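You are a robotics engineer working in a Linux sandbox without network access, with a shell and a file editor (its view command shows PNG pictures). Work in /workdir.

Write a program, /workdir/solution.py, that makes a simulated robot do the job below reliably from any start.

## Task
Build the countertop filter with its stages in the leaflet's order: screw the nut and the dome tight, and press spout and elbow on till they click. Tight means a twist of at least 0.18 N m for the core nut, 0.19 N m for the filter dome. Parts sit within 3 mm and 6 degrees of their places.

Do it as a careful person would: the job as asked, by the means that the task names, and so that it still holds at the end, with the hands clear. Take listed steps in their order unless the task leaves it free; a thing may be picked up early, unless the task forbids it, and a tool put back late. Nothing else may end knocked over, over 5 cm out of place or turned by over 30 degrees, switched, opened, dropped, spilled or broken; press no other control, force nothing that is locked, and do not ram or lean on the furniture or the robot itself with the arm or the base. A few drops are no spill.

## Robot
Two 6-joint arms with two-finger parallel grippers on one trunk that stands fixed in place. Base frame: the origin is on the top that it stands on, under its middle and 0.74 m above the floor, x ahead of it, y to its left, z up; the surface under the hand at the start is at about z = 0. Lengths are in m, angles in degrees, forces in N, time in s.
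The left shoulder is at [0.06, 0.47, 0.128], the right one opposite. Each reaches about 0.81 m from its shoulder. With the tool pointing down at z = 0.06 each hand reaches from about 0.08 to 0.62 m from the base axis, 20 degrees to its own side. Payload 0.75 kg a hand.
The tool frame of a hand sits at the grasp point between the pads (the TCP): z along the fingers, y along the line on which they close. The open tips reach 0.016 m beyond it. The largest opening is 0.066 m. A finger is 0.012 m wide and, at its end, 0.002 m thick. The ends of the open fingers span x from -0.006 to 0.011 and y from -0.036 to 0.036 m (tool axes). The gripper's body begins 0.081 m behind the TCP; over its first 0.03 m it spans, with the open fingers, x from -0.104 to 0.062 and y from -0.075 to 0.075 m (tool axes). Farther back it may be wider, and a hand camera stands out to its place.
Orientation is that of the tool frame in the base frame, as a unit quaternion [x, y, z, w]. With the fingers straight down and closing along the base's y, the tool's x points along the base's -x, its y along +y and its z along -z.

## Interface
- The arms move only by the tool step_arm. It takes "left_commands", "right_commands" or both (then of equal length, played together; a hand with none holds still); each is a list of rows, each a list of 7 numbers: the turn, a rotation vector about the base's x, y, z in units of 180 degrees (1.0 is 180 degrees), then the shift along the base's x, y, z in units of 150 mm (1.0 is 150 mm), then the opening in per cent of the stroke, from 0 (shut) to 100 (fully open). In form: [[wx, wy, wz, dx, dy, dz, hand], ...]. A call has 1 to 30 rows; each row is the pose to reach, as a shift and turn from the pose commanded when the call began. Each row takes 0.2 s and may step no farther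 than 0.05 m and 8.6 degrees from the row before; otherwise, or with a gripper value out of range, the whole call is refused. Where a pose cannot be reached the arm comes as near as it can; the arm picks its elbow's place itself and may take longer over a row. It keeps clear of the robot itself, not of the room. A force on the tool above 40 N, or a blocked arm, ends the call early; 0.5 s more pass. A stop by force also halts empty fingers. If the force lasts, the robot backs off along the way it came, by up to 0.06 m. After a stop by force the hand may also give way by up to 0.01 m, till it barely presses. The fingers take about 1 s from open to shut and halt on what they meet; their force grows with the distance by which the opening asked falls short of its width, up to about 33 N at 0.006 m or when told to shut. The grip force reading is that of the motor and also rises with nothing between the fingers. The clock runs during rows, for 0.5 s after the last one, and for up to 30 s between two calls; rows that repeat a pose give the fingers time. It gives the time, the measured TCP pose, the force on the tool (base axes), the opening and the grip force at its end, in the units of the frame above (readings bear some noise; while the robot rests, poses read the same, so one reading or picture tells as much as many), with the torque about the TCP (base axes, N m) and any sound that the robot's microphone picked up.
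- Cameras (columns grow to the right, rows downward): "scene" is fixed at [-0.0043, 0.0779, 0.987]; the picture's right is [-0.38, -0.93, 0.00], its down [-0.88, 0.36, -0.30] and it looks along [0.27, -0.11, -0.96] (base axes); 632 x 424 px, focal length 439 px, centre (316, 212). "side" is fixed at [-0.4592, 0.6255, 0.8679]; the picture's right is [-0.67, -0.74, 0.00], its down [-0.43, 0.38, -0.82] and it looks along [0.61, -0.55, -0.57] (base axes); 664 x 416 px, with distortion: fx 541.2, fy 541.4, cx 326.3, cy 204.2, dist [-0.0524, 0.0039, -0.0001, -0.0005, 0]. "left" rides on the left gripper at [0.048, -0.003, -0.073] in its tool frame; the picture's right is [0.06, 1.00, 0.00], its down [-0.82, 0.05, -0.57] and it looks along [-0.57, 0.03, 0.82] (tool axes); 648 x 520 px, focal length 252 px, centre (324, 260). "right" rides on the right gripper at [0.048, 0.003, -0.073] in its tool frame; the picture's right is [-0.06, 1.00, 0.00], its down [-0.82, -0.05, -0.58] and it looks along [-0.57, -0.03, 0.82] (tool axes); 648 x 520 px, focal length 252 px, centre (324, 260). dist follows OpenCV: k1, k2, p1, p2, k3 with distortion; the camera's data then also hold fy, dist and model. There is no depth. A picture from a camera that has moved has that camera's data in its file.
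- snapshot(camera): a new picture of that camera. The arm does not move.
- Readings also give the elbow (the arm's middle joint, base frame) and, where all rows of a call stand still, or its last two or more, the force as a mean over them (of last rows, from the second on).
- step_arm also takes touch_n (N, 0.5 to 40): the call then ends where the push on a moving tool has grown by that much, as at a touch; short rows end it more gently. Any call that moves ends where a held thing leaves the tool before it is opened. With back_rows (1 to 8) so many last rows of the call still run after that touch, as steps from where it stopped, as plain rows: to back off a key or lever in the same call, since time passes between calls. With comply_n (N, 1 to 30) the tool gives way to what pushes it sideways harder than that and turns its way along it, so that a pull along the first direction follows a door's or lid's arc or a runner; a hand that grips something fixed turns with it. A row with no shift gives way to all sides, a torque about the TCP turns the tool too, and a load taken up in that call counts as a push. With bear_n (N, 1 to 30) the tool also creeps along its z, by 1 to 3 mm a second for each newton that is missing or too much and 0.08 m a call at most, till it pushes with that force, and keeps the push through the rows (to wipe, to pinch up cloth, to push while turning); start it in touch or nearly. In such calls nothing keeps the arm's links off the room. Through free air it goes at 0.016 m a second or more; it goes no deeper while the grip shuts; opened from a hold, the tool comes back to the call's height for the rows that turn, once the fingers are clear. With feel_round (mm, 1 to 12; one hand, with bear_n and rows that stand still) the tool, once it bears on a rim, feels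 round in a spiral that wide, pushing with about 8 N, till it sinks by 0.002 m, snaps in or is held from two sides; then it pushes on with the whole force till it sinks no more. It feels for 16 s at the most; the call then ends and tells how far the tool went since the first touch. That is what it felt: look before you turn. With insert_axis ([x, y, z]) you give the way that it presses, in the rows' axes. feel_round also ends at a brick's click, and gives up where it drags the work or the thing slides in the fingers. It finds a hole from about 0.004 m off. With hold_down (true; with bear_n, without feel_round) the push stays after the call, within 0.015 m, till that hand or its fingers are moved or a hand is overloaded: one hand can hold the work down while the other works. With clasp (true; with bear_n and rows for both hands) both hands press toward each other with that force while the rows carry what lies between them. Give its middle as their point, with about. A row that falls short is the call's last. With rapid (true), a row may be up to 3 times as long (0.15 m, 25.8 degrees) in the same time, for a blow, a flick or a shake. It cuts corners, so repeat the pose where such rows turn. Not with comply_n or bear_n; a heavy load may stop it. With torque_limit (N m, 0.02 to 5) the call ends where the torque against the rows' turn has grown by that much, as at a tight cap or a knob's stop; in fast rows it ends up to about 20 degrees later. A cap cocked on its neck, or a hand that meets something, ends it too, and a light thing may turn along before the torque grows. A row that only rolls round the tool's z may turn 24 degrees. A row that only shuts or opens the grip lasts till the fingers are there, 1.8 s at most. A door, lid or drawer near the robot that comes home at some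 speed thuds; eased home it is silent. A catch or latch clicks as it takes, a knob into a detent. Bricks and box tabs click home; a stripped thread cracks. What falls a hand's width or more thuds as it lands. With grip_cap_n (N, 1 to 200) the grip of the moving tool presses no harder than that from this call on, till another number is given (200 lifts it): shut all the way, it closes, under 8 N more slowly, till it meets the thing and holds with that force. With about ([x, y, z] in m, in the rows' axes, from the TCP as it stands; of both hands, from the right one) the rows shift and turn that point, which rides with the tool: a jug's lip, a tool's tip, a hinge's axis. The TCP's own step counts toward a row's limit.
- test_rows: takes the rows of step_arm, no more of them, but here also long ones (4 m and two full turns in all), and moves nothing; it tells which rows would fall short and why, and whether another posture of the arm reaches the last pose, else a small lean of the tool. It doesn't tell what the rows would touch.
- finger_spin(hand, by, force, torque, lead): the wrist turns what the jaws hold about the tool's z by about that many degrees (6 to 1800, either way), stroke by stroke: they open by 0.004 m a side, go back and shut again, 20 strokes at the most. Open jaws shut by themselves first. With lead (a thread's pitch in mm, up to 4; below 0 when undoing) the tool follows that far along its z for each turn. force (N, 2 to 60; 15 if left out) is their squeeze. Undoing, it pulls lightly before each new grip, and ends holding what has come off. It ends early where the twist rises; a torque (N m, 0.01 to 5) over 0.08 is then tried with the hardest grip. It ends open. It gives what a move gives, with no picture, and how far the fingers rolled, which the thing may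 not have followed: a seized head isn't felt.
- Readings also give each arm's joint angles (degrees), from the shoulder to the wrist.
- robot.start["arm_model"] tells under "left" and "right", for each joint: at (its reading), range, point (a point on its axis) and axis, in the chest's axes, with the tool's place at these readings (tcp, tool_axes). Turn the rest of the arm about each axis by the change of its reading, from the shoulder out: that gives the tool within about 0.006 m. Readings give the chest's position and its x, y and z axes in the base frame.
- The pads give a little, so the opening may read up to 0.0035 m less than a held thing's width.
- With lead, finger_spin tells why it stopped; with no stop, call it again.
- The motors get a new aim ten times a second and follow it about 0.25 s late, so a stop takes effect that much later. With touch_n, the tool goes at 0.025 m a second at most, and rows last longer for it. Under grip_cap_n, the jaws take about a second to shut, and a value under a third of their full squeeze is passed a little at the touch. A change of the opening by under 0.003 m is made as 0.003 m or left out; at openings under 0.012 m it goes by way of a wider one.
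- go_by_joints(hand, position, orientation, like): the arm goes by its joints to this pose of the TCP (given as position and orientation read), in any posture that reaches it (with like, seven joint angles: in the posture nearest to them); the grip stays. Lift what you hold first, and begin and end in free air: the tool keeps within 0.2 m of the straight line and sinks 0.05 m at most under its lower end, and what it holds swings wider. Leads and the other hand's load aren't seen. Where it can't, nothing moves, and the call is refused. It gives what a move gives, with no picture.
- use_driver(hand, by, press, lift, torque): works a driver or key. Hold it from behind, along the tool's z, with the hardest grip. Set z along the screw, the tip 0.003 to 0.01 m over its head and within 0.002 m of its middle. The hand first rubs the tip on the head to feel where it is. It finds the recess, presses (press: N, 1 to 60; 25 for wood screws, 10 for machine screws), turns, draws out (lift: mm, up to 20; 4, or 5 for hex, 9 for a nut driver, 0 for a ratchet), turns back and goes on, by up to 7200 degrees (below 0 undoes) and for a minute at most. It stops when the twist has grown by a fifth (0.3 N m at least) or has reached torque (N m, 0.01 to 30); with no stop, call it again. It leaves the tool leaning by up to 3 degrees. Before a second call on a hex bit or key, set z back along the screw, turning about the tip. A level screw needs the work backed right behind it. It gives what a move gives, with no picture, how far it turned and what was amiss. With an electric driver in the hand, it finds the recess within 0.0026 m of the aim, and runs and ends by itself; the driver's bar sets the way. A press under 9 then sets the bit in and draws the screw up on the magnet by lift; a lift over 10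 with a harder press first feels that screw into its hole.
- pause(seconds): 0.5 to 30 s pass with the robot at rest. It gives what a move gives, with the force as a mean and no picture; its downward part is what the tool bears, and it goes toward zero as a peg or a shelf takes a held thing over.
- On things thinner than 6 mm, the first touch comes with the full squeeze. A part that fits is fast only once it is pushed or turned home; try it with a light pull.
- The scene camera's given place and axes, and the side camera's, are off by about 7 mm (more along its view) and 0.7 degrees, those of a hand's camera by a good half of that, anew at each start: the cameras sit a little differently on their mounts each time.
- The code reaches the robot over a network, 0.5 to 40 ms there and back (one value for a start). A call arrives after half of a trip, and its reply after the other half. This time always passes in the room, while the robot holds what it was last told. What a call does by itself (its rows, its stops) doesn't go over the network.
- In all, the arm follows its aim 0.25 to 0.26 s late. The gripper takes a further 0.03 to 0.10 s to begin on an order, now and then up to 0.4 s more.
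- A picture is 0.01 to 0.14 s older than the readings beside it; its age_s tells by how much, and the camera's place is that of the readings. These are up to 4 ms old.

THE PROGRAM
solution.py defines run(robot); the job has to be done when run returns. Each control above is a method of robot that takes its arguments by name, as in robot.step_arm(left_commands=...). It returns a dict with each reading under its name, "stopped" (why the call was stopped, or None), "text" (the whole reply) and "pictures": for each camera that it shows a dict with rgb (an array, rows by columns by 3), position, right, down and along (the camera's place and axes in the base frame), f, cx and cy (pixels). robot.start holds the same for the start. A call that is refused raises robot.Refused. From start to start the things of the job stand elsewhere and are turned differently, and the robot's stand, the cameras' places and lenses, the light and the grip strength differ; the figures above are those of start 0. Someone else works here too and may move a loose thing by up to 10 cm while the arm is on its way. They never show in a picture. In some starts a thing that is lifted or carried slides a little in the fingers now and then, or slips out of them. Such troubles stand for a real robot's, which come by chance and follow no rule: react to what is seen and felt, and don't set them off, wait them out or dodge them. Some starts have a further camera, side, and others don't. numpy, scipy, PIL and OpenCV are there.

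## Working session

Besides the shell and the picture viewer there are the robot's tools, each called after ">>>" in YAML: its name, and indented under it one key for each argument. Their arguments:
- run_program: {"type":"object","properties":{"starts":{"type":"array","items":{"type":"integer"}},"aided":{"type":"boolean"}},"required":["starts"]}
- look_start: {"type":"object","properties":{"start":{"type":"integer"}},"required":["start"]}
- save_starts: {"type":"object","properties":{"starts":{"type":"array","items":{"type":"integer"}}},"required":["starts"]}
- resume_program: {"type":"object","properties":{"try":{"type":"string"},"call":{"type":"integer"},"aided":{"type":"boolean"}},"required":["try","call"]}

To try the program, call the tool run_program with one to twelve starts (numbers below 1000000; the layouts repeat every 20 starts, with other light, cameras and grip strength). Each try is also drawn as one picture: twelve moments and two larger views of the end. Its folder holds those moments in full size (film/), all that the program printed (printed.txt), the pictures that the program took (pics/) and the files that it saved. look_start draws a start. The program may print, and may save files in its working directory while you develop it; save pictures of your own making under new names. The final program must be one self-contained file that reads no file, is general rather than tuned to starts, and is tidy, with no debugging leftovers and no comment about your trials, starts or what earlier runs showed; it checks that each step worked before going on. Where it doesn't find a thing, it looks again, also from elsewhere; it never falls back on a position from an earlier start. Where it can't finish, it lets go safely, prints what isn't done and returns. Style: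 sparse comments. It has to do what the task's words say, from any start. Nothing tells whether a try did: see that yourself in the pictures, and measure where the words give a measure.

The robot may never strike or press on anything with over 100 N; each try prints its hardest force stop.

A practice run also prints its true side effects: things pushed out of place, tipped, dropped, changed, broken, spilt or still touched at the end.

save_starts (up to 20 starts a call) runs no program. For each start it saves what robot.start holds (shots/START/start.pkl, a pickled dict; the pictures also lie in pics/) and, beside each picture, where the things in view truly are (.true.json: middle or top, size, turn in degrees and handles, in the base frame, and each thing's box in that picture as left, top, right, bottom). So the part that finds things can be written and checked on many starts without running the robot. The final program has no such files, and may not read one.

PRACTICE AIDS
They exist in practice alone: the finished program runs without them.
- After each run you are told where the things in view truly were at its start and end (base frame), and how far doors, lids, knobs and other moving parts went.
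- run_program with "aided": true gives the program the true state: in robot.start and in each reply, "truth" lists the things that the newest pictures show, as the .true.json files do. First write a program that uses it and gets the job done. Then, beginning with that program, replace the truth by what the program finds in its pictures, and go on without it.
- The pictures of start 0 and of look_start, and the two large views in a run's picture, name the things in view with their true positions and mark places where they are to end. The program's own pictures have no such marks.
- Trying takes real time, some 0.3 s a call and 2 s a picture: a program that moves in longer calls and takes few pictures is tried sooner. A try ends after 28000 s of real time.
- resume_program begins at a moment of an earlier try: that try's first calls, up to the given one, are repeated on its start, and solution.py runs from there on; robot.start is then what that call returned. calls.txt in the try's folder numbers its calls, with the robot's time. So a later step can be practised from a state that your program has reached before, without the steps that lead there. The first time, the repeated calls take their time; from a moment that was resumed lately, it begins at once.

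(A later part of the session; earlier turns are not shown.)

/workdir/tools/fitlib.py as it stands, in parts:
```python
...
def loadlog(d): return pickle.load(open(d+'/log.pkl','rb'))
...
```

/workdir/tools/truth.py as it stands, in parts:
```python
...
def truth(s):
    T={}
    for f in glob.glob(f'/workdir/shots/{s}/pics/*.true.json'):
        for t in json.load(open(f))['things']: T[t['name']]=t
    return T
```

```bash
cd /workdir; ls; ls exp tools runs; cat exp/base.py exp/kin.py
```

```text
exp
pics
runs
shots
solution.py
start0
tools
v
exp:
base.py
e1.py
e2.py
e3.py
e4.py
kin.py

runs:
002_start3
003_start3
004_start3
005_start0
005_start1
005_start16
005_start9

tools:
an2.py
an2b.py
c1.py
c2.py
c3.py
c4.py
c5.py
c6.py
c7.py
c8.py
fitlib.py
logm.py
mont.py
truth.py
import numpy as np, cv2, pickle, time, os
from scipy.spatial.transform import Rotation as Rot
np.set_printoptions(precision=4,suppress=True,linewidth=200)
DOWN=np.diag([-1.,1,-1])
def Rz(a): return Rot.from_euler('z',a,degrees=True).as_matrix()
def Ry(a): return Rot.from_euler('y',a,degrees=True).as_matrix()
def Rx(a): return Rot.from_euler('x',a,degrees=True).as_matrix()
def ori(yaw,tilt=0): return Rz(yaw)@Ry(-tilt)@DOWN
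class B:
    def __init__(s,robot):
        s.r=robot; s.last=robot.start; s.grip={'left':100,'right':100}; s.n=0; s.log=[]
    def pose(s,h):
        return np.array(s.last[h+'_position']),Rot.from_quat(s.last[h+'_orientation']).as_matrix()
    def rel(s,h,d,w=(0,0,0),grip=None,hold=1,step=0.035,astep=8,**kw):
        d=np.array(d,float); w=np.array(w,float)
        if grip is not None: s.grip[h]=grip
        n=int(max(1,np.ceil(np.linalg.norm(d)/step),np.ceil(np.linalg.norm(w)/astep)))
        rows=[list(w*k/n/180)+list(d*k/n/0.15)+[s.grip[h]] for k in list(range(1,n+1))+[n]*hold]
        s.last=s.r.step_arm(**{h+'_commands':rows},**kw)
        return s.last
    def go(s,h,p,R,**kw):
        p0,R0=s.pose(h)
        s.rel(h,np.array(p)-p0,Rot.from_matrix(R@R0.T).as_rotvec(degrees=True),**kw)
        p1,R1=s.pose(h)
        print('go',h,np.array(p),'err',(p1-p)*1000,Rot.from_matrix(R1@R.T).as_rotvec(degrees=True),s.last['stopped'],s.last[h+'_force'],s.last[h+'_joint angles'],s.last['t'])
    def snap(s,c,tag=''):
        r=s.r.snapshot(camera=c); 
        s.log.append((c,tag,{k:v for k,v in s.last.items() if k!='pictures'},dict(r)))
        return r
    def save(s):
        pickle.dump(s.log,open('log.pkl','wb'))
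class Kin:
    """Kinematics of one arm from the robot's own model (screws at the start readings)."""
    USED=[0,1,3,4,5,6]
    def __init__(s,model,chest):
        u=s.USED
        s.q0=np.array(model['at'])[u]; s.lim=np.array(model['range'])[u]
        s.pt=np.array(model['point'])[u]+chest; s.ax=np.array(model['axis'])[u]
        s.ax/=np.linalg.norm(s.ax,axis=1)[:,None]
        s.tcp=np.array(model['tcp'])+chest; s.R0=Rot.from_matrix(np.array(model['tool_axes']).T).as_matrix()
    def fk(s,q):
        R=np.eye(3); t=np.zeros(3); pts=[];axs=[]
        steps=Rot.from_rotvec(s.ax*np.radians(q-s.q0)[:,None]).as_matrix()
        for Ri,p,a in zip(steps,s.pt,s.ax):
            pts.append(R@p+t); axs.append(R@a)
            t=t+R@(p-Ri@p); R=R@Ri
        p=R@s.tcp+t; pts=np.array(pts); axs=np.array(axs)
        J=np.vstack([np.cross(axs,p-pts).T,axs.T])
        return p,R@s.R0,J,pts
    def ik(s,p,R,q,n=30):
        q=np.array(q,float)
        for _ in range(n):
            p1,R1,J,_p=s.fk(q)
            e=np.r_[p-p1,Rot.from_matrix(R@R1.T).as_rotvec()]
            if np.abs(e).max()<1e-5: break
            dq=np.degrees(np.linalg.solve(J.T@J+1e-6*np.eye(6),J.T@e))
            q=q+dq*min(1,20/np.abs(dq).max())
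        return q,np.abs(e).max()
```

```bash
cd /workdir; cat tools/fitlib.py; cat tools/truth.py; cat tools/c8.py
```

```text
import numpy as np, cv2, pickle
from scipy.spatial.transform import Rotation as Rot
np.set_printoptions(precision=2,suppress=True,linewidth=200)
Z=np.array([0,0,1.])
def Rz(a): return Rot.from_euler('z',a,degrees=True).as_matrix()
def rv(v): return Rot.from_rotvec(v).as_matrix()
class View:
    def __init__(s,pic):
        s.rgb=pic['rgb']; s.f=pic['f']; s.c=np.array([pic['cx'],pic['cy']])-0.5
        s.R=Rot.from_matrix(np.c_[pic['right'],pic['down'],pic['along']]).as_matrix(); s.t=np.array(pic['position'])
        s.img=cv2.GaussianBlur(s.rgb.astype(np.float32),(0,0),0.7)
        s.free=np.ones(s.rgb.shape[:2],bool)
    def px(s,X): return X[...,:2]/np.maximum(X[...,2:],1e-3)*s.f+s.c
def ring(c,r,n,eye=None,z=None):
    a=np.linspace(0,2*np.pi,n,endpoint=False); o=np.c_[np.cos(a),np.sin(a),0*a]
    P=c+r*o; T=np.cross(Z,o); vis=np.ones(n,bool)
    if eye is not None:
        e=eye-P; d=(o*e).sum(1)/np.linalg.norm(e,axis=1)
        vis=d>0.05 if z=='near' else d<-0.05
    return P,T,vis
def walls(c,r,z0,z1,n,eye):
    d=(eye-c)*[1,1,0]; L=np.linalg.norm(d); u=d/L; v=np.cross(Z,u); k=min(r/L,0.999); h=np.sqrt(1-k*k)
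    zs=np.linspace(z0,z1,n)[:,None]*Z
    P=np.vstack([c+r*(k*u+s*h*v)+zs for s in(1,-1)])
    T=np.vstack([np.tile(s*Z,(n,1)) for s in(1,-1)])
    return P,T,np.full(2*n,L>1.1*r)
def join(*parts): return tuple(np.concatenate(a) for a in zip(*parts))
def edges(v,uv,nrm,width):
    d=np.arange(-width-1.5,width+1.6,0.5)
    tan=nrm[:,::-1]*[1,-1]; prof=0
    for o in(-1,0,1):
        m=(uv[:,None]+d[None,:,None]*nrm[:,None]+o*tan[:,None]).astype(np.float32)
        prof=prof+cv2.remap(v.img,m[...,0],m[...,1],cv2.INTER_CUBIC,borderMode=cv2.BORDER_REPLICATE)/3
    g=np.linalg.norm(prof[:,2:]-prof[:,:-2],axis=2)/(prof.mean((1,2))[:,None]+25); d=d[1:-1]
    peak=(g[:,1:-1]>=g[:,:-2])&(g[:,1:-1]>g[:,2:])
    sc=np.where(peak,np.sqrt(g[:,1:-1])*np.exp(-0.5*(d[1:-1]/width)**2),0)
    k=sc.argmax(1)+1; i=np.arange(len(uv)); a,b,c=g[i,k-1],g[i,k],g[i,k+1]
    off=d[k]+0.25*(a-c)/np.minimum(a-2*b+c,-1e-9)
    return off,np.where(sc.max(1)>0,b,0)
def fit(items,x0,sig,widths=(6,4,3,2,2),prior=None):
    """items: (view, f) with f(x)-> camera-frame points, tangents, visible"""
    x=np.array(x0,float); sig=np.array(sig,float); prior=x.copy() if prior is None else prior
    for w in widths:
        L=[];info=[]
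        for v,f in items:
            P,T,vis=f(x); uv=v.px(P); t=v.px(P+1e-4*T)-uv; t/=np.linalg.norm(t,axis=1)[:,None]+1e-12; n=t[:,::-1]*[1,-1]
            H,W=v.free.shape
            ok=vis&(P[:,2]>0.01)&(uv[:,0]>3)&(uv[:,0]<W-4)&(uv[:,1]>3)&(uv[:,1]<H-4)
            ok[ok]=v.free[uv[ok,1].round().astype(int),uv[ok,0].round().astype(int)]
            if ok.sum()==0: info.append(None); continue
            off,g=edges(v,uv[ok],n[ok],w)
            J=np.stack([((v.px(f(x+1e-3*sig[k]*np.eye(len(x))[k])[0])-uv)*n).sum(1)[ok]*1e3 for k in range(len(x))],1)
            L.append((J,off,np.clip(g/0.12,0,1)**2)); info.append((uv[ok],n[ok],off,g,ok))
        J,off,wt=[np.concatenate(a) for a in zip(*L)]
        d=np.zeros(len(x))
        for it in range(6):
            r=off-J@d; sc=max(0.4,w*0.5*0.7**it); ww=wt/(1+(r/sc)**2)**2/0.6**2
            A=J.T@(J*ww[:,None])+np.eye(len(x))
            d=np.linalg.solve(A,J.T@(ww*off)+(prior-x)/sig)
        x=x+d*sig
    r=off-J@d
    return x,np.sqrt(np.diag(np.linalg.inv(A)))*sig,info,np.mean((np.abs(r)<0.8)&(wt>0.1))
def draw(v,info,sc=2,crop=None):
    im=cv2.resize(v.rgb[...,::-1],None,fx=sc,fy=sc,interpolation=cv2.INTER_CUBIC)
    if info is not None:
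        for uv,n,o,g in zip(*info[:4]):
            p=((uv+0.5)*sc-0.5).round().astype(int)
            cv2.circle(im,tuple(map(int,p)),1,(0,255,0) if abs(o)<0.8 and g>0.04 else (0,0,255),-1)
    if crop is not None: im=im[int(crop[1]*sc):int(crop[3]*sc),int(crop[0]*sc):int(crop[2]*sc)]
    return im
def grid(ims,cols,out):
    h=max(i.shape[0] for i in ims); w=max(i.shape[1] for i in ims)
    M=np.zeros(((len(ims)+cols-1)//cols*h,cols*w,3),np.uint8)
    for k,i in enumerate(ims): M[k//cols*h:k//cols*h+i.shape[0],k%cols*w:k%cols*w+i.shape[1]]=i
    cv2.imwrite(out,M)
def loadlog(d): return pickle.load(open(d+'/log.pkl','rb'))
def mount(h):
    s=1 if h=='left' else -1
    R=Rot.from_matrix(np.array([[0.06*s,0.9982,0],[-0.8175,0.049*s,-0.574],[-0.574,0.0345*s,0.8182]]).T).as_matrix()
    return R,np.array([0.0477,-0.0029*s,-0.0726])
FG=np.array([[7.98,0.44,16.7],[-1.82,-0.03,15.35],[-23.08,6.05,-44.35],[15.77,18.62,-22.11]])/1e3
FG=(FG-[0.0477,0,-0.0726])@rv([0,np.radians(0.45),0]).T+[0.0477,0,-0.0726]
def seg(a,b,n,lo=0.05,hi=0.95):
    u=np.linspace(lo,hi,n)[:,None]; return a+u*(b-a),np.tile((b-a)/np.linalg.norm(b-a),(n,1)),np.ones(n,bool)
def fingers(G,o):
    out=[]
    for s in(1,-1):
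        A,B,C,D=(G+[0,o/2,0])*[1,s,1]
        if s>0: out+=[seg(A,B,6,.2,.8),seg(B,C,20),seg(D,A,16,0.25,0.95)]
        else: out+=[seg(B,A,6,.2,.8),seg(C,B,20),seg(A,D,16,0.05,0.75)]
    return join(*out)
def calib_mount(v,h,o=0.066):
    R,t=mount(h); P,T,vis=fingers(FG,o)
    g=cv2.GaussianBlur(np.log(v.img.max(2)+15),(0,0),1.6); gx=cv2.Sobel(g,cv2.CV_32F,1,0)/8; gy=cv2.Sobel(g,cv2.CV_32F,0,1)/8
    a=np.arange(-0.009,0.0091,0.00075); d=np.stack(np.meshgrid(a,a,np.arange(-0.02,0.0201,0.001)),-1).reshape(-1,3)
    C=(P-t)@R; uv=v.px(C); tt=v.px(C+1e-4*T@R)-uv; tt/=np.linalg.norm(tt,axis=1)[:,None]; n=tt[:,::-1]*[1,-1]
    uv=v.px(C[None]-d[:,None]); u=np.clip(uv[...,0].round().astype(int),0,647); w=np.clip(uv[...,1].round().astype(int),0,519)
    s=np.tanh(-(gx[w,u]*n[:,0]+gy[w,u]*n[:,1])/0.1).mean(1)
    def f(y): R1=rv(y[:3])@R; return (P-t-y[3:])@R1,T@R1,vis
    x,sd,info,q=fit([(v,f)],np.r_[0,0,0,R@d[s.argmax()]],[.005]*3+[.004]*3,widths=(5,3,2,2),prior=np.zeros(6))
    return rv(x[:3])@R,t+x[3:],q
def finger_mask(v,M,o):
    m=np.zeros((520,648),np.uint8)
    for s in(1,-1):
        A,B,C,D=v.px(((FG+[0,o/2,0])*[1,s,1]-M[1])@M[0]); e=D+(D-A)*3; c=C+(C-B)*3
        cv2.fillPoly(m,[np.array([A,B,c,(324+s*900,900),(324+s*900,D[1]-15),D]).astype(int)],1)
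    v.free=cv2.dilate(m,np.ones((7,7),np.uint8))==0
def slab(hx,hy,rc,z0,z1,rho,eye):
    P=[];N=[]
    for k,(sx,sy) in enumerate([(1,1),(-1,1),(-1,-1),(1,-1)]):
        c=np.array([sx*(hx-rc),sy*(hy-rc),0])
        for a in np.radians(90*k+np.linspace(10,80,6)): n=np.array([np.cos(a),np.sin(a),0]); P.append(c+rc*n); N.append(n)
        a=np.radians(90*k+90); n=np.array([np.cos(a),np.sin(a),0]); c2=c*([-1,1,1] if k%2==0 else [1,-1,1])
        for u in np.linspace(0,1,24 if k%2==0 else 14): P.append(c+(c2-c)*u+rc*n); N.append(n)
    P,N=np.array(P),np.array(N)
    out=((eye-P)*N).sum(1); C=P-rho*N; C[:,2]=np.where(out>0,z0+rho,z1-rho)
    a=((eye-C)*N).sum(1); b=eye[2]-C[:,2]; L=np.hypot(a,b)
    m=(b/L)[:,None]*N-(a/L)[:,None]*Z
    return C+rho*m,np.cross(Z,N),np.abs(out)>0.01
def base_c(eye):
    o=np.zeros(3)
    parts=[slab(.085,.06,.0257,.0022,.024,.0026,eye),ring(.0366*Z,.025,30),ring(.024*Z,.025,30,eye,'near'),
      walls(o,.0058,0.06,0.144,16,eye),walls(o,.0037,0.151,0.161,4,eye),ring(0.164*Z,.0032,10,eye,'far')]
    for s in(1,-1):
        c=s*np.array([.062,-.02,0])
        parts+=[ring(c+.0294*Z,.0104,20,eye,'far'),ring(c+.024*Z,.0104,20,eye,'near'),ring(c+.0433*Z,.0026,10)]
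    return join(*parts)
def disc_c(r,h,hole,eye):
    return join(ring(0*Z,r,48),ring(-h*Z,r,48,eye,'near'),ring(0*Z,hole,16))
DISC={'core seal':(.019,.004,.0065,.016),'pressure plate':(.021,.008,.0065,.02),'core nut':(.014,.014,.0042,.018)}
for n in 'sediment alloy carbon mineral stone'.split(): DISC[n+' stage']=(.022,.02,.0065,.024)
def tensor(v,blur):
    g=cv2.GaussianBlur(v.img,(0,0),blur); gx=cv2.Sobel(g,cv2.CV_32F,1,0)/8; gy=cv2.Sobel(g,cv2.CV_32F,0,1)/8
    k=(blur*2.5/(g.mean(2)+25))**2
    return np.dstack([(gx*gx).sum(2)*k,(gx*gy).sum(2)*k,(gy*gy).sum(2)*k])*v.free[...,None]
def search(v,f,x0,sig,n=6000,blurs=(4,2.5,1.5)):
    rng=np.random.default_rng(0); x=np.array(x0,float); sig=np.array(sig,float); H,W=v.free.shape
    for b in blurs:
        S=tensor(v,b); P,T,vis=f(x); uv=v.px(P); t=v.px(P+1e-4*T)-uv; t/=np.linalg.norm(t,axis=1)[:,None]+1e-12
        ok=vis&(P[:,2]>0.01)&(uv[:,0]>0)&(uv[:,0]<W)&(uv[:,1]>0)&(uv[:,1]<H)
        J=np.stack([(v.px(f(x+1e-2*sig[k]*np.eye(len(x))[k])[0])-uv)[ok]*1e2 for k in range(len(x))])
        d=rng.normal(size=(n,len(x))); d[0]=0
        u=uv[ok]+np.tensordot(d,J,1); i=np.clip(u[...,0].round().astype(int),0,W-1); j=np.clip(u[...,1].round().astype(int),0,H-1)
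        s=S[j,i]; nx,ny=t[ok,1],-t[ok,0]
        e=s[...,0]*nx*nx+2*s[...,1]*nx*ny+s[...,2]*ny*ny; e=np.maximum(2*e-s[...,0]-s[...,2],0)
        sc=(e/(e+0.3**2)).mean(1); x=x+d[sc.argmax()]*sig; sig=sig*0.35
    return x
import json,glob
def truth(s):
    T={}
    for f in glob.glob(f'/workdir/shots/{s}/pics/*.true.json'):
        for t in json.load(open(f))['things']: T[t['name']]=t
    return T
exec(open('tools/fitlib.py').read())
import json,collections
C=collections.defaultdict(list)
for s in range(20):
    st=pickle.load(open(f'shots/{s}/start.pkl','rb'))
    for cam in('scene','left','right'):
        im=st['pictures'][cam]['rgb'].astype(float)
        for t in json.load(open(f'shots/{s}/pics/000_{cam}.true.json'))['things']:
            if t['name'] in DISC:
                l,tp,r,b=t['box']
                if l<12 or tp<12 or r>im.shape[1]-12 or b>(410 if cam=='scene' else 200): continue
                yy,xx=np.mgrid[:im.shape[0],:im.shape[1]]; d=np.hypot((xx+.5-(l+r)/2)/(r-l)*2,(yy+.5-(tp+b)/2)/(b-tp)*2)
                a=np.median(im[(d>0.4)&(d<0.7)],0); o=np.median(im[(d>1.3)&(d<1.6)],0)
                if o[2]>o[0]+10 and o[2]>80: C[t['name']].append(np.r_[a,o])
f=lambda c:np.c_[np.log((c[:,0]+10)/(c[:,1]+10)),np.log((c[:,2]+10)/(c[:,1]+10)),np.log(c[:,1]+10)]
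for n,c in C.items():
    c=np.array(c); a=f(c[:,:3]); o=f(c[:,3:])
    print(n.ljust(15),len(c),'rgb',np.median(c,0),'abs',np.percentile(a,[3,50,97],0).T.ravel(),'rel',np.percentile(a-o,[3,50,97],0).T.ravel())
print(np.percentile(o,[3,50,97],0).T.ravel())
```

```bash
cd /workdir; sed -i "s/if t\['name'\] in DISC:/if t['name'] in DISC and t.get('box'):/" tools/c8.py; python3 tools/c8.py; cat tools/c7.py; cat exp/e4.py
```

```text
core seal       46 rgb [200.   79.   75.5 127.5 147.  157.5] abs [ 0.79  0.87  1.   -0.07 -0.03  0.04  4.11  4.49  4.73] rel [ 0.94  1.02  1.14 -0.13 -0.09 -0.08 -0.63 -0.58 -0.48]
sediment stage  55 rgb [223.  230.  226.5 122.  142.  153. ] abs [-0.06 -0.03  0.   -0.04 -0.01  0.03  5.18  5.48  5.58] rel [ 0.11  0.12  0.16 -0.1  -0.08 -0.04  0.32  0.45  0.59]
alloy stage     32 rgb [204.   171.    91.5  124.   143.25 155.25] abs [ 0.11  0.16  0.21 -0.65 -0.58 -0.5   5.02  5.2   5.44] rel [ 0.27  0.31  0.34 -0.7  -0.64 -0.58  0.11  0.15  0.26]
mineral stage   36 rgb [187.5  129.   127.75 105.   124.5  136.  ] abs [ 0.27  0.34  0.39 -0.06 -0.03  0.02  4.64  4.93  5.2 ] rel [ 0.45  0.49  0.51 -0.11 -0.1  -0.09 -0.06  0.02  0.15]
stone stage     38 rgb [123.5  180.5  139.   129.25 149.   161.75] abs [-0.41 -0.36 -0.28 -0.27 -0.24 -0.17  5.05  5.25  5.46] rel [-0.23 -0.22 -0.18 -0.32 -0.3  -0.24  0.12  0.17  0.22]
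pressure plate  26 rgb [100.   109.75 115.75  79.    94.   101.  ] abs [-0.15 -0.09 -0.04  0.01  0.05  0.12  4.56  4.79  4.99] rel [ 0.06  0.08  0.09 -0.02 -0.01 -0.    0.04  0.15  0.19]
core nut        28 rgb [177.5  153.    42.25  77.    92.    96.  ] abs [ 0.09  0.15  0.19 -1.29 -1.14 -0.92  4.97  5.09  5.29] rel [ 0.29  0.3   0.32 -1.31 -1.19 -0.99  0.4   0.47  0.52]
carbon stage    17 rgb [ 70.  73.  77. 126. 144. 153.] abs [-0.1  -0.06 -0.01  0.01  0.04  0.08  4.11  4.42  4.63] rel [ 0.05  0.09  0.11 -0.04 -0.02  0.   -0.73 -0.62 -0.32]
[-0.19 -0.15 -0.09  0.03  0.06  0.11  4.75  5.04  5.15]
exec(open('tools/fitlib.py').read()); exec(open('exp/kin.py').read())
from scipy.optimize import least_squares
O=pickle.load(open('v/err.pkl','rb'))
for k,(kd,rows) in O.items():
    K=Kin.__new__(Kin); K.__dict__=kd
    rows=[r for r in rows if r[3]>0.64 and np.degrees(r[2][:2]).max()<0.35]
    for flex in (0,1):
        def res(x,pr=True):
            o=[]
            for q,e,sd,_,tag in rows:
                p,R,J,pts=K.fk(q)
                dq=x[:6].copy()
                if flex:
                    m=np.array([0,0,0.5,0.3,0.4,0.3]); 
                    tau=np.array([sum(m[i]*np.cross(pts[i]-pts[j],[0,0,-9.8])@J[3:,j] for i in range(j,6))+0.3*np.cross(p-pts[j],[0,0,-9.8])@J[3:,j] for j in range(6)])
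                    dq=dq+tau*np.array([0,x[12],x[13],x[14],x[14],0])
                d=J@np.radians(dq); d[:3]+=R@x[9:12]*1e-3
                if tag=='base': d[:2]+=x[6:8]*1e-3; d[5]+=np.radians(x[8]); 
                o.append(np.r_[np.degrees(d[3:]-e[:3])/0.2,(d[:3]-e[3:])*1e3/0.7])
            o=np.array(o)
            return np.r_[o.ravel(),x[:6]/2,x[6:9]/0.3,x[9:12]/1,x[12:]/1] if pr else o*([.2]*3+[.7]*3)
        r=least_squares(res,np.zeros(15),loss='soft_l1'); o=res(r.x,False)
        print(k,len(rows),'dq',r.x[:6],'tcp',r.x[9:12],'flex',r.x[12:] if flex else '','rms',np.sqrt(np.median(o**2,0))*1.48)
def run(robot):
    b=B(robot)
    T={t['name']:np.array(t['centre']) for t in robot.start['truth']}
    base=T['filter base'].copy(); base[2]=0
    Z=np.array([0,0,1.])
    b.go('left',[0.25,0.35,0.28],ori(0)); b.go('right',[0.25,-0.35,0.28],ori(0))
    b.go('left',[0.16,0.52,0.28],ori(0)); b.go('right',[0.2,-0.5,0.28],ori(0)); b.snap('scene'); b.snap('side')
    for h,s in(('left',1),('right',-1)):
        sh=np.array([0.06,0.47*s,0]); u=base-sh; a=np.degrees(np.arctan2(u[1],u[0])); u/=np.linalg.norm(u); v=np.cross(Z,u)
        b.go(h,[0.25,0.3*s,0.28],ori(a))
        for du,dv,z,dy,t in [(-0.04,0,0.24,0,0),(-0.03,0.06,0.22,0,0),(-0.03,-0.06,0.22,0,0),(0,0,0.21,60,0),(0,0,0.21,-60,0),(0,0,0.22,0,0),(0,0,0.2,0,0),(-0.04,0,0.21,0,30),(-0.06,0,0.13,0,35),(-0.06,0,0.22,0,10)]:
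            b.go(h,base+du*u+dv*v+z*Z,ori(a+dy,t)); b.snap(h,'base')
        names=['core seal','sediment stage','alloy stage','carbon stage'] if s>0 else ['filter dome','spout','inlet elbow','core nut','pressure plate']
        for n in names:
            p=T[n].copy(); d=p-sh; a=np.degrees(np.arctan2(d[1],d[0])); p[2]=0.23 if n in('filter dome','spout') else 0.1
            if n=='inlet elbow': b.go(h,[p[0]-0.03,p[1],0.23],ori(a))
            if n=='core seal': b.go(h,[p[0],p[1],0.23],ori(a))
            b.go(h,p,ori(a)); b.snap(h,n)
        b.go(h,[0.2,0.3*s,0.28],ori(0))
    b.save(); pickle.dump(dict(robot.start),open('start.pkl','wb'))
```

View /workdir/start0/pics/000_scene.png

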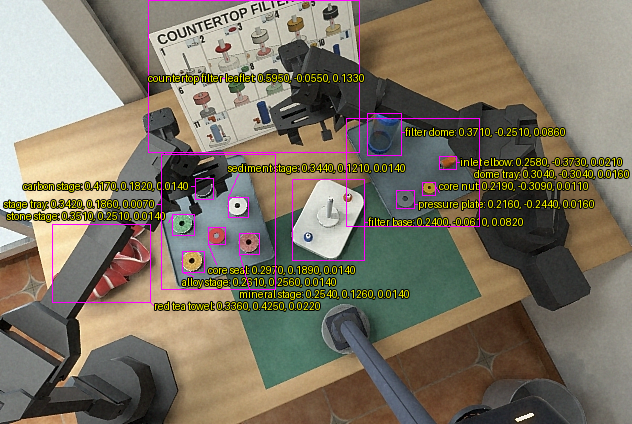

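View /workdir/start0/pics/000_side.png

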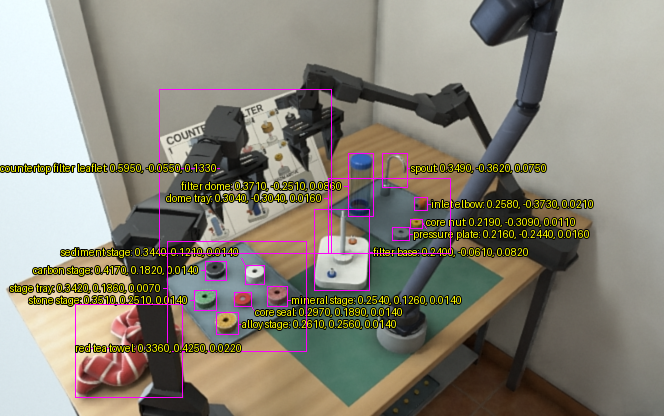

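```bash
cd /workdir; cat tools/logm.py; python3 - <<'E'
exec(open('tools/fitlib.py').read())
L=loadlog('runs/004_start3')
for i,(c,tag,last,r) in enumerate(L):
    p=r['pictures'][c]; print(i,c,tag,np.round(p['position'],3),np.round(p['along'],2))
exec(open('tools/truth.py').read())
for k,v in truth(3).items(): print(k,{a:b for a,b in v.items() if a not in('name','box')})
E
```

```text
import sys,pickle,cv2,numpy as np
log=pickle.load(open(sys.argv[1]+'/log.pkl','rb')); idx=eval(sys.argv[2]); cols=int(sys.argv[3]); crop=eval(sys.argv[4]) if len(sys.argv)>4 else (0,0,648,520); sc=float(sys.argv[5]) if len(sys.argv)>5 else 1
ims=[]
for i in idx:
    c,tag,l,r=log[i]; im=r['pictures'][c]['rgb'][crop[1]:crop[3],crop[0]:crop[2],::-1].copy()
    im=cv2.resize(im,None,fx=sc,fy=sc,interpolation=cv2.INTER_CUBIC)
    cv2.putText(im,f'{i} {c} {tag}',(3,12),0,0.45,(0,255,255),1); ims.append(im)
while len(ims)%cols: ims.append(ims[0]*0)
cv2.imwrite('v/a.png',cv2.vconcat([cv2.hconcat(ims[i:i+cols]) for i in range(0,len(ims),cols)])); print(len(log))
0 right base [0.17 0.05 0.27] [ 0.58 -0.04 -0.82]
1 right base [ 0.19 -0.01  0.2 ] [ 0.27  0.65 -0.71]
2 right base [ 0.19 -0.01  0.16] [ 0.32  0.75 -0.58]
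3 right base [ 0.19 -0.02  0.14] [ 0.37  0.91 -0.17]
4 right base [ 0.17 -0.06  0.11] [ 0.37  0.9  -0.25]
5 left grip [0.22 0.25 0.33] [ 0.04 -1.    0.  ]
6 left grip [0.22 0.25 0.33] [ 0.04 -1.    0.  ]
7 left grip [0.22 0.25 0.33] [ 0.04 -1.    0.  ]
8 left leaf [0.34 0.2  0.26] [ 0.7   0.04 -0.71]
9 right leaf [ 0.37 -0.02  0.17] [ 0.57 -0.03 -0.82]
10 right pressure plate [ 0.16 -0.19  0.15] [ 0.31  0.48 -0.82]
11 right pressure plate [ 0.15 -0.18  0.12] [ 0.33  0.48 -0.81]
12 right core nut [ 0.15 -0.25  0.15] [ 0.31  0.47 -0.82]
13 right core nut [ 0.15 -0.25  0.11] [ 0.32  0.48 -0.82]
14 right inlet elbow [ 0.19 -0.32  0.17] [ 0.32  0.48 -0.82]
15 right inlet elbow [ 0.19 -0.32  0.13] [ 0.31  0.47 -0.82]
16 right elbow [ 0.16 -0.27  0.09] [ 0.82 -0.04 -0.57]
17 right spout [ 0.23 -0.27  0.29] [ 0.57 -0.04 -0.82]
18 right spout [ 0.29 -0.31  0.24] [ 0.31  0.48 -0.82]
19 right dome [ 0.31 -0.2   0.29] [ 0.33  0.48 -0.81]
20 right dome [ 0.18 -0.22  0.25] [ 0.83  0.27 -0.5 ]
21 right dome [ 0.18 -0.2   0.13] [ 0.94 -0.03 -0.34]
22 left core seal [0.2  0.33 0.16] [ 0.43 -0.39 -0.82]
23 left core seal [0.2  0.33 0.11] [ 0.43 -0.38 -0.82]
24 left sediment stage [0.25 0.26 0.17] [ 0.43 -0.37 -0.82]
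25 left sediment stage [0.25 0.26 0.12] [ 0.43 -0.38 -0.82]
26 left alloy stage [0.16 0.39 0.17] [ 0.43 -0.38 -0.82]
27 left alloy stage [0.16 0.39 0.12] [ 0.44 -0.38 -0.81]
28 left carbon stage [0.32 0.33 0.17] [ 0.43 -0.38 -0.82]
29 left carbon stage [0.32 0.33 0.12] [ 0.44 -0.38 -0.81]
filter base {'centre': [0.214, 0.047, 0.082], 'size': [0.17, 0.12, 0.164], 'yaw': -37.0, 'tilt': 0, 'foot_top_z': [0.0, 0.164]}
core seal {'centre': [0.235, 0.295, 0.014], 'size': [0.038, 0.038, 0.004], 'yaw': 90.0, 'tilt': 0, 'foot_top_z': [0.012, 0.016]}
sediment stage {'centre': [0.285, 0.23, 0.014], 'size': [0.044, 0.044, 0.02], 'yaw': 90.0, 'tilt': 0, 'foot_top_z': [0.004, 0.024]}
alloy stage {'centre': [0.195, 0.36, 0.014], 'size': [0.044, 0.044, 0.02], 'yaw': 90.0, 'tilt': 0, 'foot_top_z': [0.004, 0.024]}
carbon stage {'centre': [0.355, 0.295, 0.014], 'size': [0.044, 0.044, 0.02], 'yaw': 90.0, 'tilt': 0, 'foot_top_z': [0.004, 0.024]}
mineral stage {'centre': [0.195, 0.23, 0.014], 'size': [0.044, 0.044, 0.02], 'yaw': 90.0, 'tilt': 0, 'foot_top_z': [0.004, 0.024]}
stone stage {'centre': [0.285, 0.36, 0.014], 'size': [0.044, 0.044, 0.02], 'yaw': 90.0, 'tilt': 0, 'foot_top_z': [0.004, 0.024]}
pressure plate {'centre': [0.182, -0.144, 0.016], 'size': [0.042, 0.042, 0.008], 'yaw': 89.0, 'tilt': 0, 'foot_top_z': [0.012, 0.02]}
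core nut {'centre': [0.18, -0.209, 0.011], 'size': [0.029, 0.029, 0.014], 'yaw': -91.0, 'tilt': 0, 'foot_top_z': [0.004, 0.018]}
filter dome {'centre': [0.336, -0.161, 0.086], 'size': [0.059, 0.059, 0.163], 'yaw': -91.0, 'tilt': 0, 'foot_top_z': [0.004, 0.167]}
spout {'centre': [0.306, -0.271, 0.075], 'size': [0.02, 0.071, 0.144], 'yaw': -91.0, 'tilt': 2, 'foot_top_z': [0.002, 0.149]}
inlet elbow {'centre': [0.214, -0.275, 0.021], 'size': [0.038, 0.02, 0.034], 'yaw': -91.0, 'tilt': 0, 'foot_top_z': [0.004, 0.038]}
stage tray {'centre': [0.28, 0.295, 0.007], 'size': [0.225, 0.27, 0.014], 'yaw': -90.0, 'tilt': 0, 'foot_top_z': [0.0, 0.015]}
red tea towel {'centre': [0.286, 0.525, 0.022], 'corners': [[0.214, 0.595, 0.022], [0.248, 0.44, 0.028], [0.381, 0.438, 0.044], [0.258, 0.663, 0.005]], 'top_z': 0.068, 'own_corners': [[0.327, 0.507, 0.001], [0.381, 0.438, 0.044], [0.226, 0.501, 0.001], [0.287, 0.642, 0.001]], 'lies_open': 0.21}
dome tray {'centre': [0.265, -0.21, 0.016], 'size': [0.225, 0.27, 0.032], 'yaw': -91.0, 'tilt': 0, 'foot_top_z': [0.0, 0.032]}
countertop filter leaflet {'centre': [0.54, 0.104, 0.133], 'size': [0.42, 0.193, 0.265], 'yaw': -89.0, 'tilt': 0, 'foot_top_z': [0.0, 0.265]}
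```

```bash
cd /workdir; python3 tools/logm.py runs/004_start3 "[15,16,17,18,20,21]" 3 "(0,0,648,520)" 1
```

```text
30
```

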